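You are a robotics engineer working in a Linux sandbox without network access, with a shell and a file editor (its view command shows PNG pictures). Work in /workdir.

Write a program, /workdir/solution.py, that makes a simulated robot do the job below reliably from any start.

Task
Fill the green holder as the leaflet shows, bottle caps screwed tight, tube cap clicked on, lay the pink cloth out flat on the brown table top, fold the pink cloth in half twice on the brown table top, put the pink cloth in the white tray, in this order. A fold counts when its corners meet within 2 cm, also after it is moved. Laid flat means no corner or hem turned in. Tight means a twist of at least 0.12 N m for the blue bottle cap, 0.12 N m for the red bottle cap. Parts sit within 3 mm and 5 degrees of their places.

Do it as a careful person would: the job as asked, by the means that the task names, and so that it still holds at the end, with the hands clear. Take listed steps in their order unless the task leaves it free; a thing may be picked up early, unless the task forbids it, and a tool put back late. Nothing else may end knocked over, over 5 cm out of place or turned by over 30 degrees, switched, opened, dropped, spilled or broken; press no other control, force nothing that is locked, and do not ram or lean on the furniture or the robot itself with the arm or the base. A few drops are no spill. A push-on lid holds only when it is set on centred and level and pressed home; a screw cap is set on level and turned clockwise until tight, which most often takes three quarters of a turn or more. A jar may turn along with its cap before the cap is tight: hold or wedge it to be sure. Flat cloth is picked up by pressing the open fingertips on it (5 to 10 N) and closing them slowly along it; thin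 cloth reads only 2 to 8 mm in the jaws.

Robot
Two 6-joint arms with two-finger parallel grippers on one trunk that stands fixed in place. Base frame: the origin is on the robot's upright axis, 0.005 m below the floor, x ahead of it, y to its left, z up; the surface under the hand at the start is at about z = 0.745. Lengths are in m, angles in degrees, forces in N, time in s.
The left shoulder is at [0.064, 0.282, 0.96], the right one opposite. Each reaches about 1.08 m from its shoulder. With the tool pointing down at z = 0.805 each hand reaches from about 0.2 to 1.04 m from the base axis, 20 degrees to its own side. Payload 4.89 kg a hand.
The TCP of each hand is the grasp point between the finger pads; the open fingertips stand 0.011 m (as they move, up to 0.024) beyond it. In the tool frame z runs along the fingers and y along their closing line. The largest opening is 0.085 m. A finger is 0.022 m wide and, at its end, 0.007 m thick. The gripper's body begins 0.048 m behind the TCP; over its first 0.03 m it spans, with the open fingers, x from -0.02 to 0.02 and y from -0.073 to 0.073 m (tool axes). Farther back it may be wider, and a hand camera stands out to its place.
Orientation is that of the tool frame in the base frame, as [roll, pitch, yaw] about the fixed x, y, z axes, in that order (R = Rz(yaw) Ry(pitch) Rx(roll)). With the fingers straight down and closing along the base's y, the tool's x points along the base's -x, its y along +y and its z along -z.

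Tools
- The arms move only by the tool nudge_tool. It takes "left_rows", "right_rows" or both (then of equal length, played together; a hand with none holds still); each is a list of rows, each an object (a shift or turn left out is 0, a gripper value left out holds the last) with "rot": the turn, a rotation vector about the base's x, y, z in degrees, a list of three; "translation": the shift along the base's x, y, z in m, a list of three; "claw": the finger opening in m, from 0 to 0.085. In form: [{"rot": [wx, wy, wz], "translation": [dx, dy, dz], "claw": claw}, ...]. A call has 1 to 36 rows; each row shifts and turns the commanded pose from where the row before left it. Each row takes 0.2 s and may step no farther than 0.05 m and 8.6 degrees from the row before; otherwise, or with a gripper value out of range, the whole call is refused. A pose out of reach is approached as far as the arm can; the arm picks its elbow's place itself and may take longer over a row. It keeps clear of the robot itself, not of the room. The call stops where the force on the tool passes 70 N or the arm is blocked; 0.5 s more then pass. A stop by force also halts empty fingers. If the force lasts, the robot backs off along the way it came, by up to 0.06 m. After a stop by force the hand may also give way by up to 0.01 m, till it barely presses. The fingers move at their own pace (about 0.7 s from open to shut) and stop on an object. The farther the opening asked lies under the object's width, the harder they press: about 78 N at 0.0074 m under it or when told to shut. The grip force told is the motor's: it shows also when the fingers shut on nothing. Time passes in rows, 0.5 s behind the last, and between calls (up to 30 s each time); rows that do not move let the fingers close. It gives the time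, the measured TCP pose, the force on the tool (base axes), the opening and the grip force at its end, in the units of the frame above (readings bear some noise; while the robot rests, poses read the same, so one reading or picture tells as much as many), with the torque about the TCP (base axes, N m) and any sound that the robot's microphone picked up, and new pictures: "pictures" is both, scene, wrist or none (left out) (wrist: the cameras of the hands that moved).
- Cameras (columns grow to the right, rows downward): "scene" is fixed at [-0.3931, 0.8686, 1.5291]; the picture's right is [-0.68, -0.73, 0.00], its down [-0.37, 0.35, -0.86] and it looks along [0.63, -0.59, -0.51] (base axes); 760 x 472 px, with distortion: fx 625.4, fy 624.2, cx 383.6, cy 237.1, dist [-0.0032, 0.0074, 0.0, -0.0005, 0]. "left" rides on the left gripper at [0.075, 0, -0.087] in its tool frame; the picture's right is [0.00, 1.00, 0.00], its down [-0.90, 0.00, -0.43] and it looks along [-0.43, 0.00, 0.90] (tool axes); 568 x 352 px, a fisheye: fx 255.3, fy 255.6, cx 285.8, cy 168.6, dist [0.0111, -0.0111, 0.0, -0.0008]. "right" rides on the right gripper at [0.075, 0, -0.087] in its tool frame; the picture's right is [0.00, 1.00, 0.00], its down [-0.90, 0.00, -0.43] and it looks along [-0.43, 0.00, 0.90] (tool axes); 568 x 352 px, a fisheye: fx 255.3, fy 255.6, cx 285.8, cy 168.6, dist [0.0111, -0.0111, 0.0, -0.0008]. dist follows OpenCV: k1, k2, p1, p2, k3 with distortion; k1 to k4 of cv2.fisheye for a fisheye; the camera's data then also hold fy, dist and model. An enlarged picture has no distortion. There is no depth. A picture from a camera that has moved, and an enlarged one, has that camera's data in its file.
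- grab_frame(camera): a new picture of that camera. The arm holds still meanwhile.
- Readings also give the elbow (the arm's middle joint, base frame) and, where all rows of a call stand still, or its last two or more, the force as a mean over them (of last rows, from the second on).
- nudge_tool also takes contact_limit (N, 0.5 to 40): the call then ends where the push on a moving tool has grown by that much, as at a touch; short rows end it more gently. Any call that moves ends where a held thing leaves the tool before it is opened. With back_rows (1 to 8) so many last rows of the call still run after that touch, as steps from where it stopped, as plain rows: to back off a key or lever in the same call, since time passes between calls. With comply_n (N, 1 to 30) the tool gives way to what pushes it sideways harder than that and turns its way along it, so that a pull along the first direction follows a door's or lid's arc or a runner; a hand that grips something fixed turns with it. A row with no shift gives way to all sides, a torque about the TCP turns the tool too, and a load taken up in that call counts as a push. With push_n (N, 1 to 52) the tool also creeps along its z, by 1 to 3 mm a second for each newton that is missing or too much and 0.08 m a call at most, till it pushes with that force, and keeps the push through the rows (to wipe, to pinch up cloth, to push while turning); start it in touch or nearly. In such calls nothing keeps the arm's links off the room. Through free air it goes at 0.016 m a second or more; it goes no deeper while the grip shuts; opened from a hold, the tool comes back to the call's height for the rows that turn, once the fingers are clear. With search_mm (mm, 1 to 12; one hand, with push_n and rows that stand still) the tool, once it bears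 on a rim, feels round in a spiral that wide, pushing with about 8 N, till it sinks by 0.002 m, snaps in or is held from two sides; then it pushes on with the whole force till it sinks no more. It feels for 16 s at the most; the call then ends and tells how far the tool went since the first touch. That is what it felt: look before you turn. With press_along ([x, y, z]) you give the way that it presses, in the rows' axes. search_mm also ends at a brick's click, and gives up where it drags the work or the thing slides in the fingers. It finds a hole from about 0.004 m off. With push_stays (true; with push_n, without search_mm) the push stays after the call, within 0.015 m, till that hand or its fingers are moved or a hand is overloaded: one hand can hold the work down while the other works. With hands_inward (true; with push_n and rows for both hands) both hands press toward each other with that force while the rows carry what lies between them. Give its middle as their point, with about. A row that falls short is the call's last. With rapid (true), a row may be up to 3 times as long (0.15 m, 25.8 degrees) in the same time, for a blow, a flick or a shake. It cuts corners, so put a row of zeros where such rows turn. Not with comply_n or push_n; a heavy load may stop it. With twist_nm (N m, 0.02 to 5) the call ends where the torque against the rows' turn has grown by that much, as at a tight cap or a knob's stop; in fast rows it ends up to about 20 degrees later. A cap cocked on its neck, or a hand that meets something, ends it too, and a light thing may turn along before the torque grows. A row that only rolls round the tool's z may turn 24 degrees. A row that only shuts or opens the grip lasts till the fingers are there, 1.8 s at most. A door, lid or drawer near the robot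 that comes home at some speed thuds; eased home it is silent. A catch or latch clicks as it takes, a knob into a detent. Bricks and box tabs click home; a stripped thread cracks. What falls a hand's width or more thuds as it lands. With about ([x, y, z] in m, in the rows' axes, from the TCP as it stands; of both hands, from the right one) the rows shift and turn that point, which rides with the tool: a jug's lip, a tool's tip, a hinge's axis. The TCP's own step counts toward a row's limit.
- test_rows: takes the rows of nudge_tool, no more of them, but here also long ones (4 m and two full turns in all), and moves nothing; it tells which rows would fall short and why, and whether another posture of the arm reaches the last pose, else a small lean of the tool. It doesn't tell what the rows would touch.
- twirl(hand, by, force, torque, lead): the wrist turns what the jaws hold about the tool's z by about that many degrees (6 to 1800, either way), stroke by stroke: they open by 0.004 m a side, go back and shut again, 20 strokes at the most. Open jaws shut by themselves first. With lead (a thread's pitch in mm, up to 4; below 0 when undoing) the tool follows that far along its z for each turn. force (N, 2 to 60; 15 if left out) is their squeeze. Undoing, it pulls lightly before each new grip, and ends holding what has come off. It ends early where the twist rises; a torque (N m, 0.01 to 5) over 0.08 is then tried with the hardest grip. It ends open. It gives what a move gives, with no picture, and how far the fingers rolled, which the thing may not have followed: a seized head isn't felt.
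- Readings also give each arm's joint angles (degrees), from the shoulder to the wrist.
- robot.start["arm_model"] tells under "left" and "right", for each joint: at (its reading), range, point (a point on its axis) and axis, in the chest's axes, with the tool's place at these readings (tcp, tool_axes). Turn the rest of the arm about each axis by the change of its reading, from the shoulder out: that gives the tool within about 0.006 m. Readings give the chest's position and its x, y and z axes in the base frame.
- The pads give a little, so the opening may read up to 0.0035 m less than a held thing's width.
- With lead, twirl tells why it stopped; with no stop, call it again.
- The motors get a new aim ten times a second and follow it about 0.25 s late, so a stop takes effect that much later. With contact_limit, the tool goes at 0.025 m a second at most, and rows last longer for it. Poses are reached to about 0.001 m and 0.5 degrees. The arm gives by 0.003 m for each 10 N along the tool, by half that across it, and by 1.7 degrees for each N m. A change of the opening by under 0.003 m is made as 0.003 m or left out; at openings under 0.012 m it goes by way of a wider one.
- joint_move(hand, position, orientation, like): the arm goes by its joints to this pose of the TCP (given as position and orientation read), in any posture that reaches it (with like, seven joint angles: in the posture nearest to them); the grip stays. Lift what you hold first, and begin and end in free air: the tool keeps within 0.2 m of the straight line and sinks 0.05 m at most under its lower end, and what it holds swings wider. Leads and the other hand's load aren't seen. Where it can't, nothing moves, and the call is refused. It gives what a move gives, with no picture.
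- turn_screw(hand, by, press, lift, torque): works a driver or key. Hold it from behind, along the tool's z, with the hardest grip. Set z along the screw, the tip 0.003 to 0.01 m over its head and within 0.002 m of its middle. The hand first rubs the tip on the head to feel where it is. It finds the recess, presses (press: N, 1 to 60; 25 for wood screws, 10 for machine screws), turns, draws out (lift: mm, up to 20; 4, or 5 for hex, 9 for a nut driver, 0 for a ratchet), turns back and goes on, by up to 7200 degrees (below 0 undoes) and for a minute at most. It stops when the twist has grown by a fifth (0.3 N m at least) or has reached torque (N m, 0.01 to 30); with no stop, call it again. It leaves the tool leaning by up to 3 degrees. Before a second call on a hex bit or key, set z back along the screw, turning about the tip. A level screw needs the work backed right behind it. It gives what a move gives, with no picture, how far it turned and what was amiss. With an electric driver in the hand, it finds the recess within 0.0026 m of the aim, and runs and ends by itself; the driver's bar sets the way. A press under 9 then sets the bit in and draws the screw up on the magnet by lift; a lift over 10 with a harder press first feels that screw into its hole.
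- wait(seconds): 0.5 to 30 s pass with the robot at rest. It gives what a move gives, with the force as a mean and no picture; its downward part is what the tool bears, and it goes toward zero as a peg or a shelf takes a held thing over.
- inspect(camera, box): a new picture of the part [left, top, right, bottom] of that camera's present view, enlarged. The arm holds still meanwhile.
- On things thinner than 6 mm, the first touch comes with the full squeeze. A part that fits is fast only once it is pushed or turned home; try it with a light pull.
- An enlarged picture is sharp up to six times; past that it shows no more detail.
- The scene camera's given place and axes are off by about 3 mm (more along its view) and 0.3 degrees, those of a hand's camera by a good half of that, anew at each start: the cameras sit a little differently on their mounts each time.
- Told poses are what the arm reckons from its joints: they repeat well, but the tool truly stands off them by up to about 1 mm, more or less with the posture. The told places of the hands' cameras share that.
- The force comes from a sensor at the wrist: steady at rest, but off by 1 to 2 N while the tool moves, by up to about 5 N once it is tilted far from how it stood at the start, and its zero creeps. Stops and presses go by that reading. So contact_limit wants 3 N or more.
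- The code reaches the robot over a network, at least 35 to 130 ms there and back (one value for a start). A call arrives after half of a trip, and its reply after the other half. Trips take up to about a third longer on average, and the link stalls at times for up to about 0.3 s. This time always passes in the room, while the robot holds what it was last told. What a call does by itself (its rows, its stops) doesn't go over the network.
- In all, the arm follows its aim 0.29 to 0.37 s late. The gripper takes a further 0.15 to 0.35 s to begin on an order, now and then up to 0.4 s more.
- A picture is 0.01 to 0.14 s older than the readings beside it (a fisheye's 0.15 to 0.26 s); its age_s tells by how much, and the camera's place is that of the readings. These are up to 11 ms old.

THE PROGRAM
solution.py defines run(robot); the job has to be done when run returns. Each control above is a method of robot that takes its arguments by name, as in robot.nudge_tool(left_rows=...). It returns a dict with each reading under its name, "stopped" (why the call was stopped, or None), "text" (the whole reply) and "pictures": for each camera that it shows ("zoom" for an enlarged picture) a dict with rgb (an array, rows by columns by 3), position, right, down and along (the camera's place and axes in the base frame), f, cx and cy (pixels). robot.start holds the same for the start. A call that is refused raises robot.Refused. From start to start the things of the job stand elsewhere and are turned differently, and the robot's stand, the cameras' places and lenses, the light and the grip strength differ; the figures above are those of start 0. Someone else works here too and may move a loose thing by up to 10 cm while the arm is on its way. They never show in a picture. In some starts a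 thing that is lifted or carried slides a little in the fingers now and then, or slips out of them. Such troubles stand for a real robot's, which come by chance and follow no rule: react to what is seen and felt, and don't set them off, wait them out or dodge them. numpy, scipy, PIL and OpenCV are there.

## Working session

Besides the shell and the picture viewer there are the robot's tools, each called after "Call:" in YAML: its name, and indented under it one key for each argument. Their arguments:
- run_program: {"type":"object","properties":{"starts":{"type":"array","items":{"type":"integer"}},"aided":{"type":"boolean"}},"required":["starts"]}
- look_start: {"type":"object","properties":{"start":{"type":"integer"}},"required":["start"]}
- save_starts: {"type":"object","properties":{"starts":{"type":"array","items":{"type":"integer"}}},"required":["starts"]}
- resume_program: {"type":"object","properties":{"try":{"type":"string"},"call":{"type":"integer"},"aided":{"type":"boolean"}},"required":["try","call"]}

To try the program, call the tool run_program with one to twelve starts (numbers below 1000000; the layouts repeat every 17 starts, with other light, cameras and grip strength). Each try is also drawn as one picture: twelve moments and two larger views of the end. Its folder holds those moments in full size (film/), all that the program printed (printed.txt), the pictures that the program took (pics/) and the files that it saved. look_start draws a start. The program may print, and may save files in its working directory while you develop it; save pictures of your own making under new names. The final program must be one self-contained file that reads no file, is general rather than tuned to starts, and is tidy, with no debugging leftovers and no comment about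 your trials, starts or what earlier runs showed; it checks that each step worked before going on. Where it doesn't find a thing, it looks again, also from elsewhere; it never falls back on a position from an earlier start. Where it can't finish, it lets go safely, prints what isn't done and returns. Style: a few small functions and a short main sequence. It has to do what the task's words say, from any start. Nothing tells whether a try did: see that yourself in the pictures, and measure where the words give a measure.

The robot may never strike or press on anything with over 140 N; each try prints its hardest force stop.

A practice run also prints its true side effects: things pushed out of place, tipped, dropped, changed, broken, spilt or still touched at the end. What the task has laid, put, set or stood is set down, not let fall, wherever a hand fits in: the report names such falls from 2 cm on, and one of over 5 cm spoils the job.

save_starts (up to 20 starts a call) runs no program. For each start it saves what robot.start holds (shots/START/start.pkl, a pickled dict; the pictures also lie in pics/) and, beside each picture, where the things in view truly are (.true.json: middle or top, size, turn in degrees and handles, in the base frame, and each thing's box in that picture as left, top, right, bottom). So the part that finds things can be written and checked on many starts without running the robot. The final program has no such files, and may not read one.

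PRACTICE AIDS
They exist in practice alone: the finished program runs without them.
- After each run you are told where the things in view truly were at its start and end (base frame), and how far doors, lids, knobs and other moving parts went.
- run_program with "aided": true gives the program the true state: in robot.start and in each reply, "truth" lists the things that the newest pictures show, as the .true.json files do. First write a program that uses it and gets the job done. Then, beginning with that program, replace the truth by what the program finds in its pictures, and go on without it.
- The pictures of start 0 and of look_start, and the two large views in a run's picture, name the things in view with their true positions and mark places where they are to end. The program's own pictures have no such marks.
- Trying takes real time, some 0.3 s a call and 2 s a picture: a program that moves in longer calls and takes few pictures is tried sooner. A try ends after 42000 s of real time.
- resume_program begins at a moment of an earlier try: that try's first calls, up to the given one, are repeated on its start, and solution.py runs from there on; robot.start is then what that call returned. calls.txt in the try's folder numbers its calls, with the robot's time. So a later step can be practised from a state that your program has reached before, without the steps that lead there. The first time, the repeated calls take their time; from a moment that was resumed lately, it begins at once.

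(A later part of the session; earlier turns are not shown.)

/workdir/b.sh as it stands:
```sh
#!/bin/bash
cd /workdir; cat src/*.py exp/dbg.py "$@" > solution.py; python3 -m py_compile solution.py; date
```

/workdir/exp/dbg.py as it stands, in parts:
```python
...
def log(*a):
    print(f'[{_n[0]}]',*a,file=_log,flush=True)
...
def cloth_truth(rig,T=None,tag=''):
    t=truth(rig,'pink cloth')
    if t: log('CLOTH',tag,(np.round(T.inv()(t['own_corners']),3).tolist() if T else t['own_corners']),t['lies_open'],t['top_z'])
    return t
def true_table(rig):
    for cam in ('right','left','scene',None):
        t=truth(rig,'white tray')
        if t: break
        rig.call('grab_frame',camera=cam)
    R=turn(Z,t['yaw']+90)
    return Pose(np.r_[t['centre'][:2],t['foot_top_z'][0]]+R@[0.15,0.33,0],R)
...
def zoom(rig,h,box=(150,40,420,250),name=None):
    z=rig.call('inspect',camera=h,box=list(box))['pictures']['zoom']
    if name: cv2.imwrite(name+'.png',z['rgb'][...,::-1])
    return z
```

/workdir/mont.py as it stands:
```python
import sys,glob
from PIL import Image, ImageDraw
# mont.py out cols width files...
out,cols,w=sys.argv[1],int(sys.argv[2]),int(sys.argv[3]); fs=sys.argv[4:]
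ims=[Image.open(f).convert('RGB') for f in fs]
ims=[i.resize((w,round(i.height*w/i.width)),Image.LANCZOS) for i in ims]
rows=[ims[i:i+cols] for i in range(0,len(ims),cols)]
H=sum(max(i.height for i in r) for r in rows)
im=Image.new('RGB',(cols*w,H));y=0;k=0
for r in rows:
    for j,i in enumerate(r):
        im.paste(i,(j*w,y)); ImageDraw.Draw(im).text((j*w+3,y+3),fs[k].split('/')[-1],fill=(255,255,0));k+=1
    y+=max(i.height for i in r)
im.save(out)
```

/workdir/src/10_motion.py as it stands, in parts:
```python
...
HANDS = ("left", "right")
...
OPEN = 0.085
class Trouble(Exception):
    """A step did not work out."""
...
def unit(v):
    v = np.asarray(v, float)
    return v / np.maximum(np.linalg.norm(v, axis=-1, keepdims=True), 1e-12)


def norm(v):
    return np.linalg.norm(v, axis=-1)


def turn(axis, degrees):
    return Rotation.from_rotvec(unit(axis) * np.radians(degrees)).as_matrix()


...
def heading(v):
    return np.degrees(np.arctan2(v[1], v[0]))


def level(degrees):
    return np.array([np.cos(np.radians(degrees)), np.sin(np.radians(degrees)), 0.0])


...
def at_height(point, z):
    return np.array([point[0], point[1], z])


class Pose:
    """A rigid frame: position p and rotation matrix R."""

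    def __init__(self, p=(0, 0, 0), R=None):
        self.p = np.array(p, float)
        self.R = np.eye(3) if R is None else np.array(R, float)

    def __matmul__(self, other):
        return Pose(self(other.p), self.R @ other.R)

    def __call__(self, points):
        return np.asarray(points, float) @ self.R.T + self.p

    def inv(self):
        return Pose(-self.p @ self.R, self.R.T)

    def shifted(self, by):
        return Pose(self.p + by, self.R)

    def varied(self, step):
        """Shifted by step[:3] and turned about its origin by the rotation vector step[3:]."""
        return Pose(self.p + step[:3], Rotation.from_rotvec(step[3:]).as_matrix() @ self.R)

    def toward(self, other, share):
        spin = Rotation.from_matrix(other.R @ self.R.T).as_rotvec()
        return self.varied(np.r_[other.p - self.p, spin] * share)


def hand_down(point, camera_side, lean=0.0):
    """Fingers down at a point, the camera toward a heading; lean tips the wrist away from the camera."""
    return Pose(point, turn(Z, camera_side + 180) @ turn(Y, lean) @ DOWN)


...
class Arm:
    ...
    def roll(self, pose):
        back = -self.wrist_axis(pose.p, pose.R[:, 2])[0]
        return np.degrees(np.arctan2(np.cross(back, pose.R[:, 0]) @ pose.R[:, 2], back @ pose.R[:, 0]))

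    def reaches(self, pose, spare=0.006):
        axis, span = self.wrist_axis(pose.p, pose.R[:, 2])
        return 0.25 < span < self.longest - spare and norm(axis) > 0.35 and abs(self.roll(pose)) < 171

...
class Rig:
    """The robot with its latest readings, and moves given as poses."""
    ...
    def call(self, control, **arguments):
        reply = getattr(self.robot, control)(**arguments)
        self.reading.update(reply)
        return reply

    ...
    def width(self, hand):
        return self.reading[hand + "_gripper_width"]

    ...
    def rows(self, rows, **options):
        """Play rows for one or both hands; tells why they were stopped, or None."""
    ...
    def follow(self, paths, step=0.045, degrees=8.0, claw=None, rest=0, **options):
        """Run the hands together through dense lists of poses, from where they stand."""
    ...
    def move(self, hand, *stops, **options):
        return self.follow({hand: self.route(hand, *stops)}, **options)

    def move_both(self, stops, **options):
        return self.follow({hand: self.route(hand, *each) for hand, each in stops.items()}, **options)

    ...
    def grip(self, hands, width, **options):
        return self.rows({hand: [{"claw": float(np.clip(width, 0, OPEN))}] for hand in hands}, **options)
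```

```bash
cd /workdir
cat > src/20_vision.py <<'EOF'


# ---------------------------------------------------------------- pictures

# Hues as (log red/green, log blue/green), counted from the hue of the brown table top.
HUES = {"brown": (0.0, 0.0), "white": (-0.22, 0.24), "pink": (0.05, 0.31), "yellow": (-0.06, -0.66),
        "orange": (0.52, -0.68), "red": (0.72, 0.15), "purple": (0.27, 0.98), "blue": (-0.68, 0.76),
        "teal": (-0.92, 0.25), "green": (-1.15, -0.6)}
COLOURS = list(HUES) + ["black"]
BROWN = (0.2, -0.28)
CAMERA = Pose([0.075, 0, -0.087], np.c_[Y, unit([-0.9026, 0, -0.4305]), unit([-0.4305, 0, 0.9026])])
FREE_VIEW = 17.0


class View:
    """An enlarged (distortion-free) picture of a hand camera, with the colour of each pixel."""

    def __init__(self, rig, hand, picture):
        self.mount, self.hand = rig.mount, hand
        self.tool, self.opening = rig.pose(hand), rig.width(hand)
        axes = np.c_[picture["right"], picture["down"], picture["along"]]
        self.told = Pose(picture["position"], Rotation.from_matrix(axes).as_matrix())
        self.f, self.middle = picture["f"], np.array([picture["cx"], picture["cy"]])
        self.rgb = np.asarray(picture["rgb"], np.float32)
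        self.shape = self.rgb.shape[:2]
        self.classify()

    @property
    def camera(self):
        return self.told @ self.mount[self.hand]

    def classify(self):
        logs = np.log(cv2.GaussianBlur(self.rgb, (0, 0), 1.0) + 4)
        hue, light = logs[..., [0, 2]] - logs[..., [1]], logs.mean(axis=2)
        sample, shade = hue[::4, ::4].reshape(-1, 2), light[::4, ::4].ravel()
        brown = np.array(BROWN)
        for reach in (0.2, 0.14, 0.1, 0.1):
            near = (norm(sample - brown) < reach) & (shade > 3.7)
            if near.sum() > 200:
                brown = np.median(sample[near], axis=0)
        self.hue = hue - brown
        self.light = light - (np.median(shade[near]) if near.any() else 4.6)
        gaps = np.stack([norm(self.hue - np.float32(each)) for each in HUES.values()])
        self.colours = gaps.argmin(axis=0)
        grey = np.isin(self.colours, [COLOURS.index(name) for name in ("brown", "white", "pink")])
        dark = self.light < np.where(self.colours == 0, -1.0, -0.45)
        self.colours[grey & dark] = COLOURS.index("black")

    def mask(self, *names):
        return np.isin(self.colours, [COLOURS.index(name) for name in names])

    def pixels(self, points):
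        local = self.camera.inv()(points)
        return local[..., :2] / np.maximum(local[..., 2:], 1e-3) * self.f + self.middle

    def on_plane(self, pixels, z):
        camera = self.camera
        rays = np.c_[(np.reshape(pixels, (-1, 2)) - self.middle) / self.f, np.ones(np.size(pixels) // 2)] @ camera.R.T
        return camera.p + rays * (z - camera.p[2]) / np.minimum(rays[:, 2:], -0.02)

    def holds(self, pixels, margin=2):
        return np.all((pixels >= margin) & (pixels < np.array(self.shape[::-1]) - 1 - margin), axis=-1)


def picture(rig, hand, points):
    """An enlarged picture that takes in the given points, as far as the camera sees them."""
    lens = rig.robot.start["pictures"][hand]
    local = (rig.pose(hand) @ CAMERA).inv()(points)
    angle = np.minimum(np.arctan2(norm(local[:, :2]), local[:, 2]), 1.0)
    spots = unit(local[:, :2]) * angle[:, None] * lens["f"] + [lens["cx"], lens["cy"]]
    size = np.array(lens["rgb"].shape[1::-1])
    low = np.clip(spots.min(axis=0), 0, size - 60)
    high = np.clip(spots.max(axis=0), low + 60, size)
    reply = rig.call("inspect", camera=hand, box=[int(v) for v in (*low, *high)])
    return View(rig, hand, reply["pictures"]["zoom"])


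def ring(centre, radius):
    return np.array([centre + radius * level(angle) for angle in range(0, 360, 30)])


def viewpoint(arm, target, height, side=180.0):
    """A reachable hand pose whose camera sees the target, clear of the fingers, from about overhead."""
    for back in np.arange(0, 0.6, 0.02):
        eye = target + height * Z + back * unit(at_height(arm.base - target, 0))
        along = unit(target - eye)
        right = unit(np.cross(level(side), along))
        pose = Pose(eye, turn(right, -FREE_VIEW) @ np.c_[right, np.cross(along, right), along]) @ CAMERA.inv()
        if arm.reaches(pose):
            return pose
    raise Trouble("a place to look at is out of reach")


def outlines(mask, least):
    """Outer contours of the mask's patches of at least so many pixels, the largest first."""
    found = cv2.findContours(mask.astype(np.uint8), cv2.RETR_EXTERNAL, cv2.CHAIN_APPROX_NONE)[0]
    found = sorted(found, key=cv2.contourArea, reverse=True)
    return [each[:, 0].astype(float) for each in found if cv2.contourArea(each) >= least]
EOF
cat > src/60_cloth.py <<'EOF'


# ---------------------------------------------------------------- the cloth's outline

SIDE = 0.28


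@dataclass
class Corner:
    """A pointed place of the outline, with the straight stretches that leave it."""
    p: np.ndarray
    inward: np.ndarray
    angle: float
    blunt: float
    runs: tuple

    @property
    def flaw(self):
        return abs(self.angle - 90) / 12 + self.blunt / 0.002 + sum(0.025 / (len(run) * 0.001) for run in self.runs) / 2


class Outline:
    """The cloth's edge as seen from above: anticlockwise points a millimetre apart."""

    def __init__(self, points):
        if np.sum(np.cross(points, np.roll(points, -1, axis=0))[:, 2]) < 0:
            points = points[::-1]
        loop = ndimage.gaussian_filter1d(points, 1.0, axis=0, mode="wrap")
        loop = np.r_[loop, loop[:1]]
        run = np.r_[0, np.cumsum(norm(np.diff(loop, axis=0)))]
        self.points = np.stack([np.interp(np.arange(0, run[-1], 0.001), run, axis) for axis in loop.T], axis=1)
        moments = cv2.moments(np.float32(self.points[:, :2] * 1000))
        self.area = moments["m00"] * 1e-6
        self.centre = np.r_[np.array([moments["m10"], moments["m01"]]) / moments["m00"] / 1000, points[0, 2]]
        self.corners = self.find_corners()

    def find_corners(self):
        ahead, behind = (unit(np.roll(self.points, n, axis=0) - self.points) for n in (-14, 14))
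        bend = 180 - np.degrees(np.arctan2(np.cross(ahead, behind)[:, 2], np.sum(ahead * behind, axis=1))) % 360
        peaks = np.flatnonzero((bend > 40) & (bend == ndimage.maximum_filter1d(bend, 21, mode="wrap")))
        return sorted((self.corner_at(index) for index in peaks), key=lambda corner: corner.flaw)

    def corner_at(self, index):
        legs = [self.points[(index + way * np.arange(320)) % len(self.points)] for way in (1, -1)]
        ways = [unit(leg[18:26].mean(axis=0) - leg[4:12].mean(axis=0)) for leg in legs]
        feet = [leg[4:26].mean(axis=0) for leg in legs]
        along = np.linalg.lstsq(np.c_[ways[0], -ways[1]], feet[1] - feet[0], rcond=None)[0]
        blunt = norm(self.points - feet[0] - along[0] * ways[0]).min()
        point = feet[0] + along[0] * ways[0] if blunt < 0.004 else self.points[index]
        angle = np.degrees(np.arccos(np.clip(ways[0] @ ways[1], -1, 1)))
        return Corner(point, unit(ways[0] + ways[1]), angle, blunt, tuple(straight_part(leg) for leg in legs))


def straight_part(leg):
    """The start of a stretch of outline, up to its first kink or clear bend."""
    index = np.arange(16, len(leg) - 10)
    before, after = unit(leg[index] - leg[index - 10]), unit(leg[index + 10] - leg[index])
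    overall = unit(leg[index] - leg[0])
    ends = (np.sum(before * after, axis=1) < np.cos(np.radians(24))) | (np.sum(overall * after, axis=1) < np.cos(np.radians(32)))
    return leg[:index[ends.argmax()] + 5] if ends.any() else leg


def cloth_in(view, z):
    pink = cv2.morphologyEx(view.mask("pink").astype(np.uint8), cv2.MORPH_OPEN, np.ones((3, 3), np.uint8))
    found = outlines(pink, 400)
    return Outline(view.on_plane(found[0], z + 0.002)) if found else None
EOF
cat > exp/cl.py <<'EOF'
_k=[0]
def see(rig,T,h,centre,height=0.42,rad=0.21,tag=''):
    rig.move(h,viewpoint(rig.arm[h],centre,height),claw=OPEN)
    v=picture(rig,h,ring(centre,rad)); o=cloth_in(v,T.p[2]); cloth_truth(rig,T,tag)
    draw(v,o,T,tag); return o
def draw(v,o,T,tag):
    im=np.ascontiguousarray(v.rgb[...,::-1]).astype(np.uint8)
    if o:
      for c in o.corners:
        for r in c.runs: cv2.polylines(im,[v.pixels(r).round().astype(np.int32)],False,(0,255,0) if c.flaw<2.5 else (255,100,0),1)
        u=v.pixels(c.p).round().astype(int); cv2.circle(im,tuple(map(int,u)),4,(0,0,255),1); cv2.putText(im,f'{c.flaw:.1f}',(int(u[0])+5,int(u[1])),0,0.4,(0,255,255))
      log('  outline',tag,'area',round(o.area/SIDE**2,3),[(T.inv()(c.p)[:2].round(3).tolist(),round(c.angle),round(c.blunt*1000,1),[len(r) for r in c.runs]) for c in o.corners[:5]])
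    cv2.imwrite(f'c{_k[0]:02d}_{tag}.png',im); _k[0]+=1
def reachable(rig,h,p,side,z0):
    for lean in (0,-10,10,-20,20,-30,30):
        if all(rig.arm[h].reaches(hand_down(at_height(p,z0+dz),side,lean)) for dz in (0.02,0.1)): return lean
    log('UNREACHABLE',h,p); return 0
def epinch(rig,z0,grips,w=0.04,n=3,push=7):
    stops={}
    for h,(p,side,*ln) in grips.items():
        lean=ln[0] if ln else reachable(rig,h,p,side,z0)
        low=0.0275*np.cos(np.radians(lean))+0.011*np.sin(np.radians(abs(lean)))
        pose=hand_down(at_height(p,z0+low),side,lean)
        pose=pose.shifted(at_height(-0.022*pose.R[:,2]+0.011*np.sign(lean)*pose.R[:,0],0))
        stops[h]=(pose.shifted([0,0,0.07]),pose)
    rig.move_both(stops,claw=w)
    rig.rows({h:[{},{},{}]+[{'claw':float(x)} for x in np.linspace(w,0,n+1)[1:]]+[{},{}] for h in grips},push_n=push)
    rig.follow({h:[rig.pose(h).shifted([0,0,0.02])] for h in grips},step=0.01)
def erelease(rig,hands,w=0.04):
    rig.grip(hands,w)
    rig.follow({h:[rig.pose(h).shifted([0,0,0.08])] for h in hands},step=0.03)
def park(rig,T,h):
    rig.move(h,rig.pose(h).shifted([0,0,max(0,T.p[2]+0.2-rig.pose(h).p[2])]),hand_down([0.5,0.42 if h=='left' else -0.45,T.p[2]+0.3],180))
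def pair(T,x,y,half,z,inward,a):
    """both hands on a line along the table's y; camera sides given in table headings"""
    return {h:hand_down(T([x,y+s*half,z]),a+(-s*inward)) for h,s in (('left',1),('right',-1))}
def play(rig,keys,**kw):
    return rig.move_both({h:[k[h] for k in keys] for h in HANDS},**kw)
EOF
cat > exp/e3.py <<'EOF'
def run(robot):
    rig=Rig(robot)
    T=true_table(rig); a=heading(T.R[:,0]); z0=T.p[2]
    park(rig,T,'left')
    o=see(rig,T,'right',T([-0.08,-0.02,0]),tag='start',height=0.36)
    c=o.corners[0]
    epinch(rig,z0,{'right':(c.p+c.inward*0.02,heading(c.inward))})
    side=a+90
    rig.move('right',hand_down(T([-0.17,-0.03,0.44]),side),rest=4)
    rig.follow({'right':[hand_down(T([-0.19,-0.03-0.33*s,0.44-0.38*s]),side) for s in np.linspace(0,1,20)[1:]]},step=0.03)
    o=see(rig,T,'left',T([-0.19,-0.06,0]),tag='kite',height=0.36)
    A=rig.pose('right').p
    tip=max(o.corners,key=lambda c:norm(c.p-A)); run=max(tip.runs,key=len); n=min(len(run)-15,80)
    B=run[n]; d=unit(at_height(A-B,0)); log('tip dist',norm(tip.p-A),n)
    epinch(rig,z0,{'left':(B+d*0.02,heading(d))})
    half=(np.hypot(SIDE,SIDE-n/1000)-0.04-0.012)/2
    play(rig,[pair(T,-0.2,-0.03,half-0.02,0.2,90,a),pair(T,-0.3,-0.03,half,0.3,90,a),pair(T,-0.40,-0.03,half,0.28,90,a)],rest=2,pictures='scene'); cloth_truth(rig,T,'hang')
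    play(rig,[pair(T,-0.39,-0.03,half,0.07,90,a),pair(T,-0.2,-0.03,half,0.05,90,a),pair(T,-0.075,-0.03,half,0.03,90,a)],step=0.03)
    erelease(rig,['left'])
    o=see(rig,T,'left',T([-0.18,0.0,0]),tag='tri',height=0.40)
    A=rig.pose('right').p
    cs=[c for c in o.corners if 0.22<norm(at_height(c.p-A,0))<0.29]
    c=min(cs,key=lambda c:(c.p-A)@T.R[:,0]+0.01*c.flaw)
    epinch(rig,z0,{'left':(c.p+c.inward*0.02,heading(c.inward))})
    half=0.122
    play(rig,[pair(T,-0.15,-0.03,half-0.015,0.25,45,a),pair(T,-0.1,-0.03,half,0.34,45,a)],rest=3,pictures='scene'); cloth_truth(rig,T,'hang')
    play(rig,[pair(T,-0.03,-0.03,half,0.31,45,a),pair(T,-0.3,-0.03,half,0.04,45,a),pair(T,-0.315,-0.03,half,0.027,45,a)],step=0.03)
    erelease(rig,HANDS)
    park(rig,T,'left')
    o=see(rig,T,'right',T([-0.18,-0.03,0]),tag='flat1')
EOF
./b.sh exp/cl.py exp/e3.py
```

```text
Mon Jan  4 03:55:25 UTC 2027
```

Call:
run_program:
  starts: [6,5,13,4]
  aided: true

```text
start 6: the program ran to its end; ended at 120 s after 31 calls; force stops 0; side effects: none; picture: runs/008_start6/film.png
truly, at the start (base frame, m): cleaner dropper bottle middle [0.67, 0.203, 0.782], turned 97.0 degrees; anti-static dropper bottle middle [0.816, 0.439, 0.782], turned -89.0 degrees; yellow dusting brush middle [0.547, 0.352, 0.749], turned 97.0 degrees; purple swab tube middle [0.564, 0.139, 0.778], turned 50.0 degrees; orange dust blower middle [0.686, 0.34, 0.788], turned -91.0 degrees; teal polishing block middle [0.764, 0.09, 0.768], turned 157.0 degrees; blue bottle cap middle [0.662, 0.407, 0.753], turned 69.0 degrees; red bottle cap middle [0.668, 0.279, 0.753], turned 72.0 degrees; white tube cap middle [0.581, 0.185, 0.75], turned 121.0 degrees; pink cloth middle [0.791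, -0.087, 0.758], its own corners [[0.814, -0.033, 0.742], [0.85, -0.124, 0.742], [0.829, -0.207, 0.742], [0.733, -0.062, 0.744]], 29% lying open; brown table top top [0.805, -0.058, 0.742], turned -96.0 degrees; tray top [0.62, -0.369, 0.746], turned -96.0 degrees; white tray middle [0.62, -0.369, 0.752], turned -96.0 degrees
truly, at the end (base frame, m): cleaner dropper bottle middle [0.67, 0.203, 0.782], turned 97.0 degrees; anti-static dropper bottle middle [0.816, 0.439, 0.782], turned -89.0 degrees; yellow dusting brush middle [0.547, 0.352, 0.749], turned 97.0 degrees; purple swab tube middle [0.564, 0.139, 0.778], turned 51.0 degrees; orange dust blower middle [0.686, 0.34, 0.788], turned -91.0 degrees; teal polishing block middle [0.775, 0.105, 0.768], turned -167.0 degrees; blue bottle cap middle [0.662, 0.407, 0.753], turned 69.0 degrees; red bottle cap middle [0.668, 0.279, 0.753], turned 72.0 degrees; white tube cap middle [0.581, 0.185, 0.75], turned 121.0 degrees; pink cloth middle [0.563, -0.038, 0.753], its own corners [[0.581, 0.038, 0.742], [0.502, 0.061, 0.748], [0.46, -0.173, 0.743], [0.656, -0.033, 0.742]], 32% lying open; brown table top top [0.805, -0.058, 0.742], turned -96.0 degrees; tray top [0.62, -0.369, 0.746], turned -96.0 degrees; white tray middle [0.62, -0.369, 0.752], turned -96.0 degrees

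start 5: the program ran to its end; ended at 104 s after 31 calls; force stops 1, the hardest at 84 N; side effects: none; picture: runs/008_start5/film.png
truly, at the start (base frame, m): cleaner dropper bottle middle [0.627, 0.224, 0.79], turned -103.0 degrees; anti-static dropper bottle middle [0.814, 0.061, 0.79], turned 144.0 degrees; yellow dusting brush middle [0.683, 0.193, 0.756], turned 83.0 degrees; purple swab tube middle [0.636, 0.083, 0.785], turned -5.0 degrees; orange dust blower middle [0.741, 0.437, 0.795], turned -173.0 degrees; teal polishing block middle [0.536, 0.228, 0.775], turned 164.0 degrees; blue bottle cap middle [0.587, 0.334, 0.761], turned 125.0 degrees; red bottle cap middle [0.704, 0.309, 0.761], turned 167.0 degrees; white tube cap middle [0.5, 0.098, 0.757], turned -20.0 degrees; pink cloth middle [0.777, -0.052, 0.767], its own corners [[0.792, 0.008, 0.75], [0.838, -0.08, 0.757], [0.817, -0.175, 0.75], [0.727, -0.027, 0.766]], 28% lying open; brown table top top [0.827, -0.087, 0.75], turned -93.0 degrees; tray top [0.662, -0.41, 0.753], turned -93.0 degrees; white tray middle [0.662, -0.41, 0.759], turned -93.0 degrees; wiping kit leaflet middle [0.973, 0.076, 0.882], turned -86.0 degrees
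truly, at the end (base frame, m): cleaner dropper bottle middle [0.627, 0.224, 0.79], turned -103.0 degrees; anti-static dropper bottle middle [0.814, 0.06, 0.79], turned 145.0 degrees; yellow dusting brush middle [0.683, 0.193, 0.756], turned 83.0 degrees; purple swab tube middle [0.687, 0.099, 0.786], turned 38.0 degrees; orange dust blower middle [0.741, 0.437, 0.795], turned -173.0 degrees; teal polishing block middle [0.536, 0.228, 0.775], turned 164.0 degrees; blue bottle cap middle [0.587, 0.334, 0.761], turned 125.0 degrees; red bottle cap middle [0.704, 0.309, 0.761], turned 167.0 degrees; white tube cap middle [0.505, 0.101, 0.757], turned -8.0 degrees; pink cloth middle [0.753, -0.077, 0.768], its own corners [[0.697, -0.074, 0.753], [0.816, -0.177, 0.75], [0.871, -0.199, 0.763], [0.647, -0.049, 0.752]], 32% lying open; brown table top top [0.827, -0.087, 0.75], turned -93.0 degrees; tray top [0.662, -0.41, 0.753], turned -93.0 degrees; white tray middle [0.662, -0.41, 0.759], turned -93.0 degrees

start 13: the program ran to its end; ended at 108 s after 30 calls; force stops 0; side effects: none; picture: runs/008_start13/film.png
truly, at the start (base frame, m): cleaner dropper bottle middle [0.604, 0.261, 0.789], turned -149.0 degrees; anti-static dropper bottle middle [0.672, 0.325, 0.789], turned -177.0 degrees; yellow dusting brush middle [0.598, 0.366, 0.756], turned 97.0 degrees; purple swab tube middle [0.551, 0.219, 0.785], turned 72.0 degrees; orange dust blower middle [0.752, 0.045, 0.795], turned 166.0 degrees; teal polishing block middle [0.63, 0.173, 0.775], turned 75.0 degrees; blue bottle cap middle [0.599, 0.01, 0.76], turned -170.0 degrees; red bottle cap middle [0.693, 0.416, 0.76], turned -81.0 degrees; white tube cap middle [0.687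, 0.188, 0.757], turned -20.0 degrees; pink cloth middle [0.757, -0.096, 0.766], its own corners [[0.779, -0.035, 0.75], [0.811, -0.138, 0.753], [0.783, -0.221, 0.75], [0.697, -0.072, 0.75]], 27% lying open; brown table top top [0.813, -0.1, 0.749], turned -90.0 degrees; tray top [0.661, -0.429, 0.753], turned -90.0 degrees; white tray middle [0.661, -0.429, 0.759], turned -90.0 degrees
truly, at the end (base frame, m): cleaner dropper bottle middle [0.604, 0.261, 0.789], turned -149.0 degrees; anti-static dropper bottle middle [0.672, 0.325, 0.789], turned -177.0 degrees; yellow dusting brush middle [0.598, 0.366, 0.756], turned 97.0 degrees; purple swab tube middle [0.551, 0.219, 0.785], turned 72.0 degrees; orange dust blower middle [0.754, 0.047, 0.795], turned 170.0 degrees; teal polishing block middle [0.63, 0.173, 0.775], turned 75.0 degrees; blue bottle cap middle [0.573, 0.005, 0.76], turned -177.0 degrees; red bottle cap middle [0.693, 0.416, 0.76], turned -81.0 degrees; white tube cap middle [0.687, 0.188, 0.757], turned -20.0 degrees; pink cloth middle [0.591, -0.019, 0.776], its own corners [[0.67, 0.042, 0.75], [0.552, 0.013, 0.75], [0.722, -0.128, 0.75], [0.515, -0.025, 0.75]], 25% lying open; brown table top top [0.813, -0.1, 0.749], turned -90.0 degrees; tray top [0.661, -0.429, 0.753], turned -90.0 degrees; white tray middle [0.661, -0.429, 0.759], turned -90.0 degrees

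start 4: the program ran to its end; ended at 105 s after 30 calls; force stops 0; side effects: none; picture: runs/008_start4/film.png
truly, at the start (base frame, m): cleaner dropper bottle middle [0.679, 0.454, 0.781], turned -79.0 degrees; anti-static dropper bottle middle [0.707, 0.061, 0.781], turned -43.0 degrees; yellow dusting brush middle [0.598, 0.411, 0.747], turned 85.0 degrees; purple swab tube middle [0.702, 0.197, 0.776], turned -23.0 degrees; orange dust blower middle [0.564, 0.171, 0.786], turned -131.0 degrees; teal polishing block middle [0.58, 0.281, 0.766], turned -173.0 degrees; blue bottle cap middle [0.63, 0.277, 0.752], turned -25.0 degrees; red bottle cap middle [0.529, 0.432, 0.752], turned 18.0 degrees; white tube cap middle [0.661, 0.508, 0.748], turned -117.0 degrees; pink cloth middle [0.854, 0.024, 0.756], its own corners [[0.846, 0.093, 0.741], [0.914, 0.021, 0.741], [0.939, -0.08, 0.741], [0.778, 0.028, 0.741]], 31% lying open; brown table top top [0.858, 0.049, 0.74], turned -86.0 degrees; tray top [0.732, -0.291, 0.744], turned -86.0 degrees; white tray middle [0.732, -0.291, 0.75], turned -86.0 degrees
truly, at the end (base frame, m): cleaner dropper bottle middle [0.679, 0.454, 0.781], turned -79.0 degrees; anti-static dropper bottle middle [0.661, 0.015, 0.751], turned -62.0 degrees; yellow dusting brush middle [0.598, 0.411, 0.747], turned 85.0 degrees; purple swab tube middle [0.702, 0.197, 0.776], turned -23.0 degrees; orange dust blower middle [0.605, 0.183, 0.786], turned -104.0 degrees; teal polishing block middle [0.58, 0.281, 0.766], turned -173.0 degrees; blue bottle cap middle [0.63, 0.277, 0.752], turned -25.0 degrees; red bottle cap middle [0.529, 0.432, 0.752], turned 18.0 degrees; white tube cap middle [0.661,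 0.508, 0.748], turned -117.0 degrees; pink cloth middle [0.579, -0.125, 0.735], its own corners [[0.498, -0.161, 0.613], [0.535, -0.184, 0.741], [0.722, -0.132, 0.778], [0.532, -0.225, 0.741]], 30% lying open; brown table top top [0.858, 0.049, 0.74], turned -86.0 degrees; tray top [0.732, -0.291, 0.744], turned -86.0 degrees; white tray middle [0.732, -0.291, 0.75], turned -86.0 degrees
```

```bash
cd /workdir; for s in 6 5 13 4; do echo == $s; grep "CLOTH\|tip\|UNRE" runs/008_start$s/log.txt | cut -c1-170; grep push_n runs/008_start$s/log.txt | sed 's/\[1[0-9.]*, .*\] F/F/' | cut -c1-170; tail -1 runs/008_start$s/log.txt | cut -c1-40; done;  python3 mont.py v/a.png 4 420 runs/008_start{6,5,13,4}/c0*.png
```

```text
== 6
[3] CLOTH start [[0.008, 0.024, 0.0], [0.053, -0.062, 0.0], [0.041, -0.147, 0.0], [-0.07, -0.013, 0.002]] 0.29 0.791
[10] CLOTH kite [[-0.127, -0.017, 0.01], [-0.196, -0.205, 0.0], [-0.191, -0.381, 0.041], [-0.219, -0.159, 0.002]] 0.41 0.798
[10] tip dist 0.355832825576846 80
[14] CLOTH hang [[-0.414, 0.196, 0.146], [-0.337, -0.052, 0.038], [-0.4, -0.195, 0.261], [-0.378, 0.062, 0.174]] 0.2 1.015
[19] CLOTH tri [[-0.185, 0.205, 0.0], [-0.308, -0.057, 0.0], [-0.075, -0.195, 0.01], [-0.17, 0.077, 0.003]] 0.68 0.76
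[24] CLOTH hang [[-0.184, 0.085, 0.109], [-0.109, 0.098, 0.326], [-0.115, -0.163, 0.32], [-0.093, 0.004, 0.14]] 0.16 1.071
[31] CLOTH flat1 [[-0.231, 0.071, 0.0], [-0.312, 0.085, 0.006], [-0.33, -0.152, 0.001], [-0.149, 0.008, 0.0]] 0.32 0.779
[5]     t=26.0 w=48 nudge {'push_n': 7} r:[0.8178, -0.1928, 0.7671] F[-2.2, -0.9, 7.7] T[0.04, 0.09, 0.0] w0.0027 g12.6 
[12]     t=56.0 w=187 nudge {'push_n': 7} l:[0.6037, -0.1203, 0.7685] F[0.2, -0.8, 6.5] T[-0.08, -0.04, -0.02] w0.0027 g9.8 
[21]     t=85.9 w=285 nudge {'push_n': 7} l:[0.508, -0.0779, 0.767] F[1.1, -1.9, 7.5] T[-0.11, -0.16, -0.02] w0.0017 g87.5 
[31]   outline flat1 area 0.361 [([-0.09
== 5
[3] CLOTH start [[-0.042, 0.094, 0.001], [0.008, 0.009, 0.008], [-0.008, -0.087, 0.001], [-0.105, 0.056, 0.017]] 0.28 0.8
[10] CLOTH kite [[-0.189, -0.015, 0.005], [-0.116, -0.113, 0.021], [-0.19, -0.378, 0.054], [-0.21, -0.189, 0.007]] 0.37 0.826
[10] tip dist 0.3536732770803265 41
[14] CLOTH hang [[-0.405, 0.181, 0.242], [-0.365, 0.009, 0.081], [-0.4, -0.206, 0.272], [-0.387, -0.026, 0.058]] 0.21 1.022
[19] CLOTH tri [[-0.088, 0.182, 0.007], [-0.256, 0.006, 0.004], [-0.074, -0.206, 0.024], [-0.282, -0.024, 0.001]] 0.5 0.791
[24] CLOTH hang [[-0.114, 0.01, 0.055], [-0.059, -0.131, 0.072], [-0.114, -0.139, 0.333], [-0.115, 0.066, 0.3]] 0.11 1.082
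[31] CLOTH flat1 [[-0.133, 0.007, 0.004], [-0.008, -0.089, 0.001], [0.048, -0.108, 0.014], [-0.184, 0.03, 0.003]] 0.32 0.802
[5]     t=17.9 w=22 nudge {'push_n': 7} r:[0.8035, -0.1638, 0.7746] F[-0.1, 0.5, 7.7] T[0.08, 0.0, 0.03] w0.0021 g64.3 
[12]     t=48.0 w=132 nudge {'push_n': 7} l:[0.6625, -0.1417, 0.7757] [-179.8, -0.1, -98.2] F[-1.4, 1.4, 6.6] T[0.03, 0.08, -0.01] w0.0029 g10.4 
[21]     t=73.2 w=213 nudge {'push_n': 7} l:[0.5641, -0.1, 0.775] F[1.4, -1.5, 6.6] T[-0.01, -0.08, -0.01] w0.0021 g64.2 
[31]   outline flat1 area 0.365 [([-0.10
== 13
[3] CLOTH start [[-0.032, 0.064, 0.001], [0.0, -0.039, 0.004], [-0.028, -0.122, 0.001], [-0.114, 0.027, 0.001]] 0.27 0.803
[10] CLOTH kite [[-0.131, -0.057, 0.001], [-0.198, -0.214, 0.001], [-0.19, -0.382, 0.052], [-0.229, -0.131, 0.002]] 0.4 0.801
[10] tip dist 0.3353468394607297 80
[10] UNREACHABLE left [ 0.7554 -0.2545  0.751 ]
[14] CLOTH hang [[-0.183, -0.089, 0.001], [-0.418, -0.18, 0.014], [-0.4, -0.197, 0.272], [-0.435, -0.153, 0.016]] 0.18 1.021
[19] CLOTH tri [[-0.194, -0.082, 0.002], [-0.309, -0.228, 0.002], [-0.074, -0.197, 0.023], [-0.309, -0.217, 0.004]] 0.35 0.801
[23] CLOTH hang [[-0.145, 0.044, 0.046], [-0.177, 0.039, 0.156], [-0.202, -0.166, 0.052], [-0.191, 0.048, 0.189]] 0.22 0.978
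[30] CLOTH flat1 [[-0.141, 0.141, 0.001], [-0.259, 0.112, 0.001], [-0.089, -0.029, 0.001], [-0.296, 0.074, 0.001]] 0.25 0.829
[5]     t=22.5 w=39 nudge {'push_n': 7} r:[0.7702, -0.2038, 0.774] F[-0.7, 2.3, 5.7] T[-0.06, -0.07, -0.02] w0.0028 g9.8 
[12]     t=46.0 w=139 nudge {'push_n': 7} l:[0.7069, -0.2298, 0.8659] [-179.9, 2.1, 179.1] F[0.3, 0.6, 0.3] T[-0.09, 0.03, 0.02] w0.0 g44.7 
[21]     t=77.4 w=258 nudge {'push_n': 7} l:[0.4937, -0.2701, 0.7761] F[1.2, -0.1, 5.6] T[-0.08, -0.07, 0.0] w0.0048 g16.0 
[30]   outline flat1 area 0.299 [([-0.14
== 4
[3] CLOTH start [[-0.009, 0.045, 0.001], [0.053, -0.031, 0.001], [0.071, -0.134, 0.001], [-0.082, -0.015, 0.001]] 0.31 0.793
[10] CLOTH kite [[-0.178, 0.047, 0.018], [-0.198, -0.138, 0.001], [-0.188, -0.361, 0.042], [-0.227, -0.142, 0.005]] 0.38 0.791
[10] tip dist 0.41827426497563813 50
[14] CLOTH hang [[-0.241, -0.012, 0.003], [-0.411, -0.203, 0.008], [-0.4, -0.187, 0.262], [-0.411, -0.169, -0.002]] 0.22 1.009
[19] CLOTH tri [[-0.389, -0.175, -0.09], [-0.334, -0.202, 0.001], [-0.075, -0.187, 0.012], [-0.331, -0.237, 0.001]] 0.35 0.762
[23] CLOTH hang [[-0.385, -0.178, -0.093], [-0.325, -0.209, 0.001], [-0.089, -0.178, 0.053], [-0.322, -0.245, 0.001]] 0.34 0.8
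[30] CLOTH flat1 [[-0.374, -0.184, -0.127], [-0.339, -0.21, 0.001], [-0.149, -0.171, 0.038], [-0.345, -0.25, 0.001]] 0.3 0.778
[5]     t=25.6 w=41 nudge {'push_n': 7} r:[0.9324, -0.0761, 0.7657] [-179.9, 10.2, 151.3] F[0.6, 0.6, 6.7] T[-0.15, 0.25, -0.03] w0.0021 g19.4 
[12]     t=51.0 w=142 nudge {'push_n': 7} l:[0.7087, 0.0311, 0.7679] F[-0.6, -0.6, 6.3] T[0.02, 0.01, 0.0] w0.0293 g36.5 
[21]     t=81.2 w=234 nudge {'push_n': 7} l:[0.5545, -0.1956, 0.7657] F[-0.7, -1.0, 7.8] T[0.02, 0.12, 0.02] w0.0021 g1.6 
[30]   outline flat1 area 0.305 [([-0.34
```

View /workdir/v/a.png

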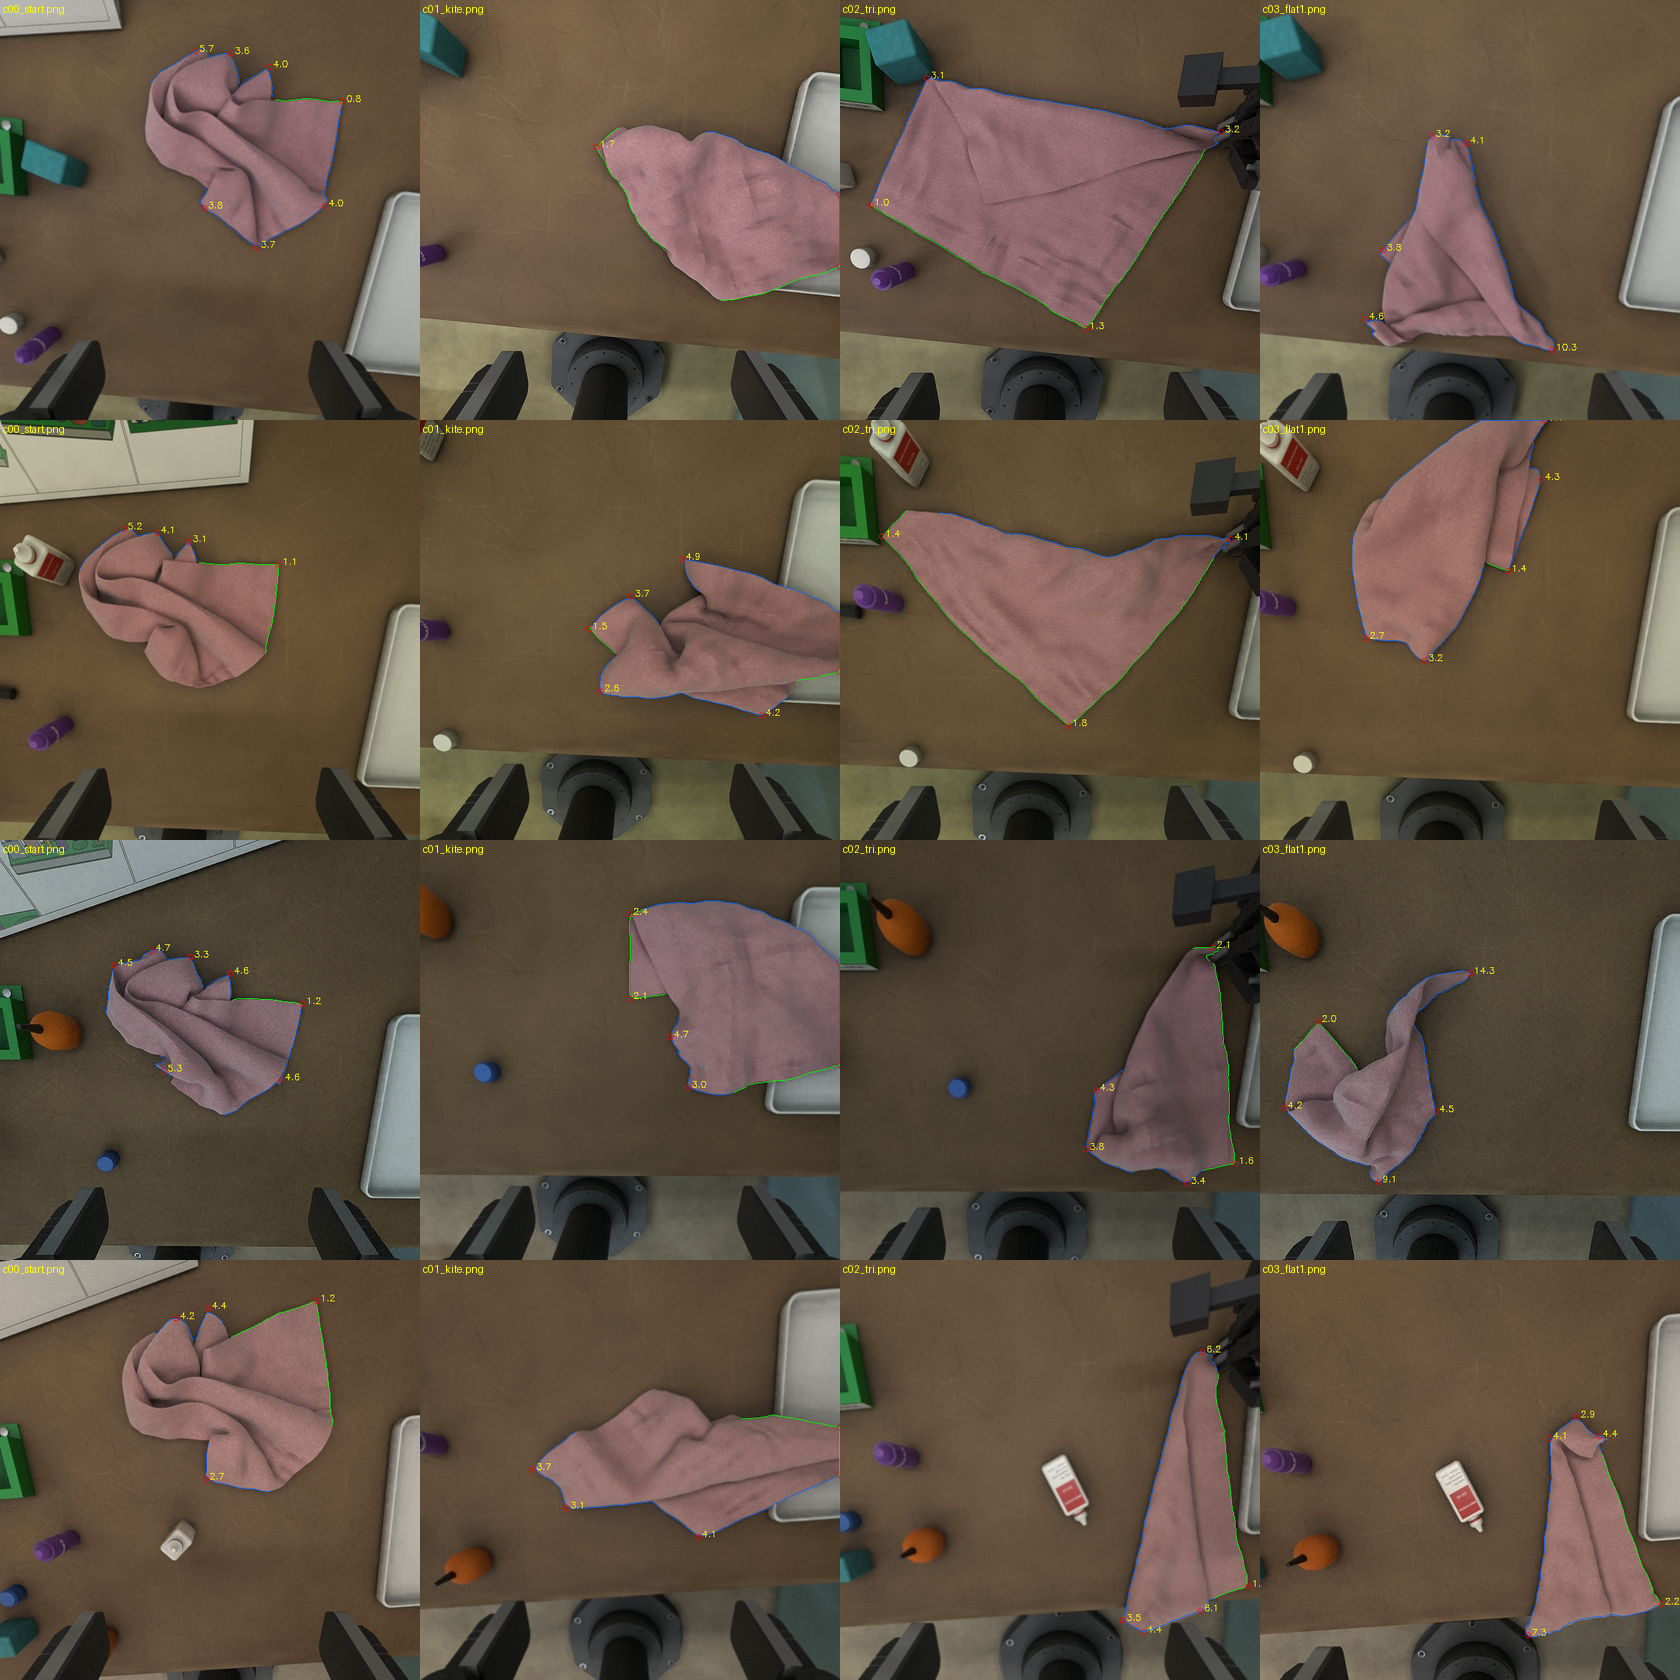

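```bash
cd /workdir; ls runs/008_start6/pics | grep scene.png; python3 mont.py v/a.png 2 760 $(ls runs/008_start6/pics/*scene.png | tail -2) $(ls runs/008_start5/pics/*scene.png | tail -2); cat runs/008_start6/calls.txt | tr '\n' ';'; grep -v "CLOTH\|outl" runs/008_start6/log.txt | sed -n '1,6p;17,24p' | cut -c1-260
```

```text
000_scene.png
021_scene.png
033_scene.png
034_scene.png
1 1.3 s nudge_tool;2 6.6 s nudge_tool;3 6.7 s inspect;4 13.7 s nudge_tool;5 26.0 s nudge_tool;6 27.2 s nudge_tool;7 31.0 s nudge_tool;8 35.1 s nudge_tool;9 40.4 s nudge_tool;10 40.5 s inspect;11 48.3 s nudge_tool;12 56.0 s nudge_tool;13 57.3 s nudge_tool;14 60.6 s nudge_tool;15 64.9 s nudge_tool;16 66.4 s nudge_tool;17 67.7 s nudge_tool;18 75.0 s nudge_tool;19 75.1 s inspect;20 77.2 s nudge_tool;21 85.9 s nudge_tool;22 87.2 s nudge_tool;23 95.2 s nudge_tool;24 97.2 s nudge_tool;25 101.2 s nudge_tool;26 104.2 s nudge_tool;27 105.5 s nudge_tool;28 110.0 s nudge_tool;29 117.9 s nudge_tool;30 119.6 s nudge_tool;31 119.7 s inspect;[1]     t=1.3 w=1 nudge  l:[0.4995, 0.4195, 1.0419] [180.0, 0.2, 180.0] F[0.0, 0.3, 0.6] T[-0.04, 0.0, 0.0] w0.0853 g0.0 
[2]     t=6.6 w=4 nudge  r:[0.6604, -0.0676, 1.0042] [180.0, -8.4, 0.2] F[0.0, -0.6, -0.8] T[0.09, -0.03, 0.03] w0.0853 g0.0 
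[4]     t=13.7 w=10 nudge  r:[0.8175, -0.1921, 0.7696] [179.8, 0.0, 131.1] F[-0.2, -1.2, 0.2] T[0.17, -0.03, 0.01] w0.0397 g0.2 
[5]     t=26.0 w=48 nudge {'push_n': 7} r:[0.8178, -0.1928, 0.7671] [179.9, -0.3, 131.2] F[-2.2, -0.9, 7.7] T[0.04, 0.09, 0.0] w0.0027 g12.6 
[6]     t=27.2 w=53 nudge  r:[0.8173, -0.1918, 0.7833] [179.9, -0.3, 131.1] F[0.3, -0.1, -0.3] T[0.01, 0.05, -0.01] w0.0027 g12.6 
[7]     t=31.0 w=67 nudge  r:[0.6315, -0.0687, 1.1818] [-179.9, -0.1, 84.1] F[0.3, -0.3, -0.7] T[0.04, 0.04, 0.01] w0.0027 g11.9 
[18]     t=75.0 w=250 nudge  l:[0.5635, -0.0387, 1.045] [-179.8, -8.3, 0.2] F[-0.4, 0.7, -0.6] T[-0.1, -0.06, -0.01] w0.0848 g0.0 
[20]     t=77.2 w=257 nudge  l:[0.5069, -0.0767, 0.7697] [179.6, 0.1, 13.2] F[-0.6, 0.0, 0.5] T[-0.01, -0.08, 0.01] w0.0407 g0.1 
[21]     t=85.9 w=285 nudge {'push_n': 7} l:[0.508, -0.0779, 0.767] [179.5, -0.2, 13.2] F[1.1, -1.9, 7.5] T[-0.11, -0.16, -0.02] w0.0017 g87.5 
[22]     t=87.2 w=291 nudge  l:[0.507, -0.077, 0.7836] [179.8, -0.1, 13.2] F[0.9, -1.0, -0.4] T[-0.03, -0.15, -0.01] w0.0017 g88.0 
[23]     t=95.2 w=317 nudge {'pictures': 'scene'} l:[0.6544, 0.0309, 0.9821] [180.0, -0.2, -64.0] F[-0.7, 0.0, -0.2] T[-0.02, -0.12, -0.08] w0.0013 g88.1 r:[0.6421, -0.1804, 0.9834] [-179.8, 0.2, 41.0] F[-0.3, 0.2, -0.4] T[0.01, -0.04, 0.01] w0.0027 g12.4 
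[24]     t=97.2 w=324 nudge {'pictures': 'scene'} l:[0.7128, 0.0429, 1.0831] [179.6, -0.8, -51.0] F[-0.8, -10.2, 0.5] T[-0.34, -0.05, -0.05] w0.0013 g87.9 r:[0.6873, -0.1952, 1.0834] [-179.3, -0.3, 39.3] F[0.0, 9.9, -0.7] T[0.3, -0.05, 0.14] w0.0027 g14.4 
[25]     t=101.2 w=337 nudge  l:[0.5033, 0.0658, 0.7733] [-179.9, -0.5, -50.5] F[3.6, -12.3, 10.2] T[-0.66, -0.01, 0.07] w0.0013 g87.4 r:[0.4758, -0.1739, 0.7697] [180.0, -0.2, 38.8] F[0.9, 13.8, 0.6] T[0.37, 0.0, 0.2] w0.0032 g17.1 
[26]     t=104.2 w=346 nudge  l:[0.5062, 0.0628, 0.7775] [179.5, -1.8, -50.4] F[-0.5, 0.2, 0.5] T[-0.03, -0.08, 0.01] w0.0403 g0.1 r:[0.4771, -0.1701, 0.7713] [-179.4, -1.1, 39.3] F[-0.3, -0.3, -0.2] T[0.06, -0.03, -0.01] w0.0397 g0.1 
```

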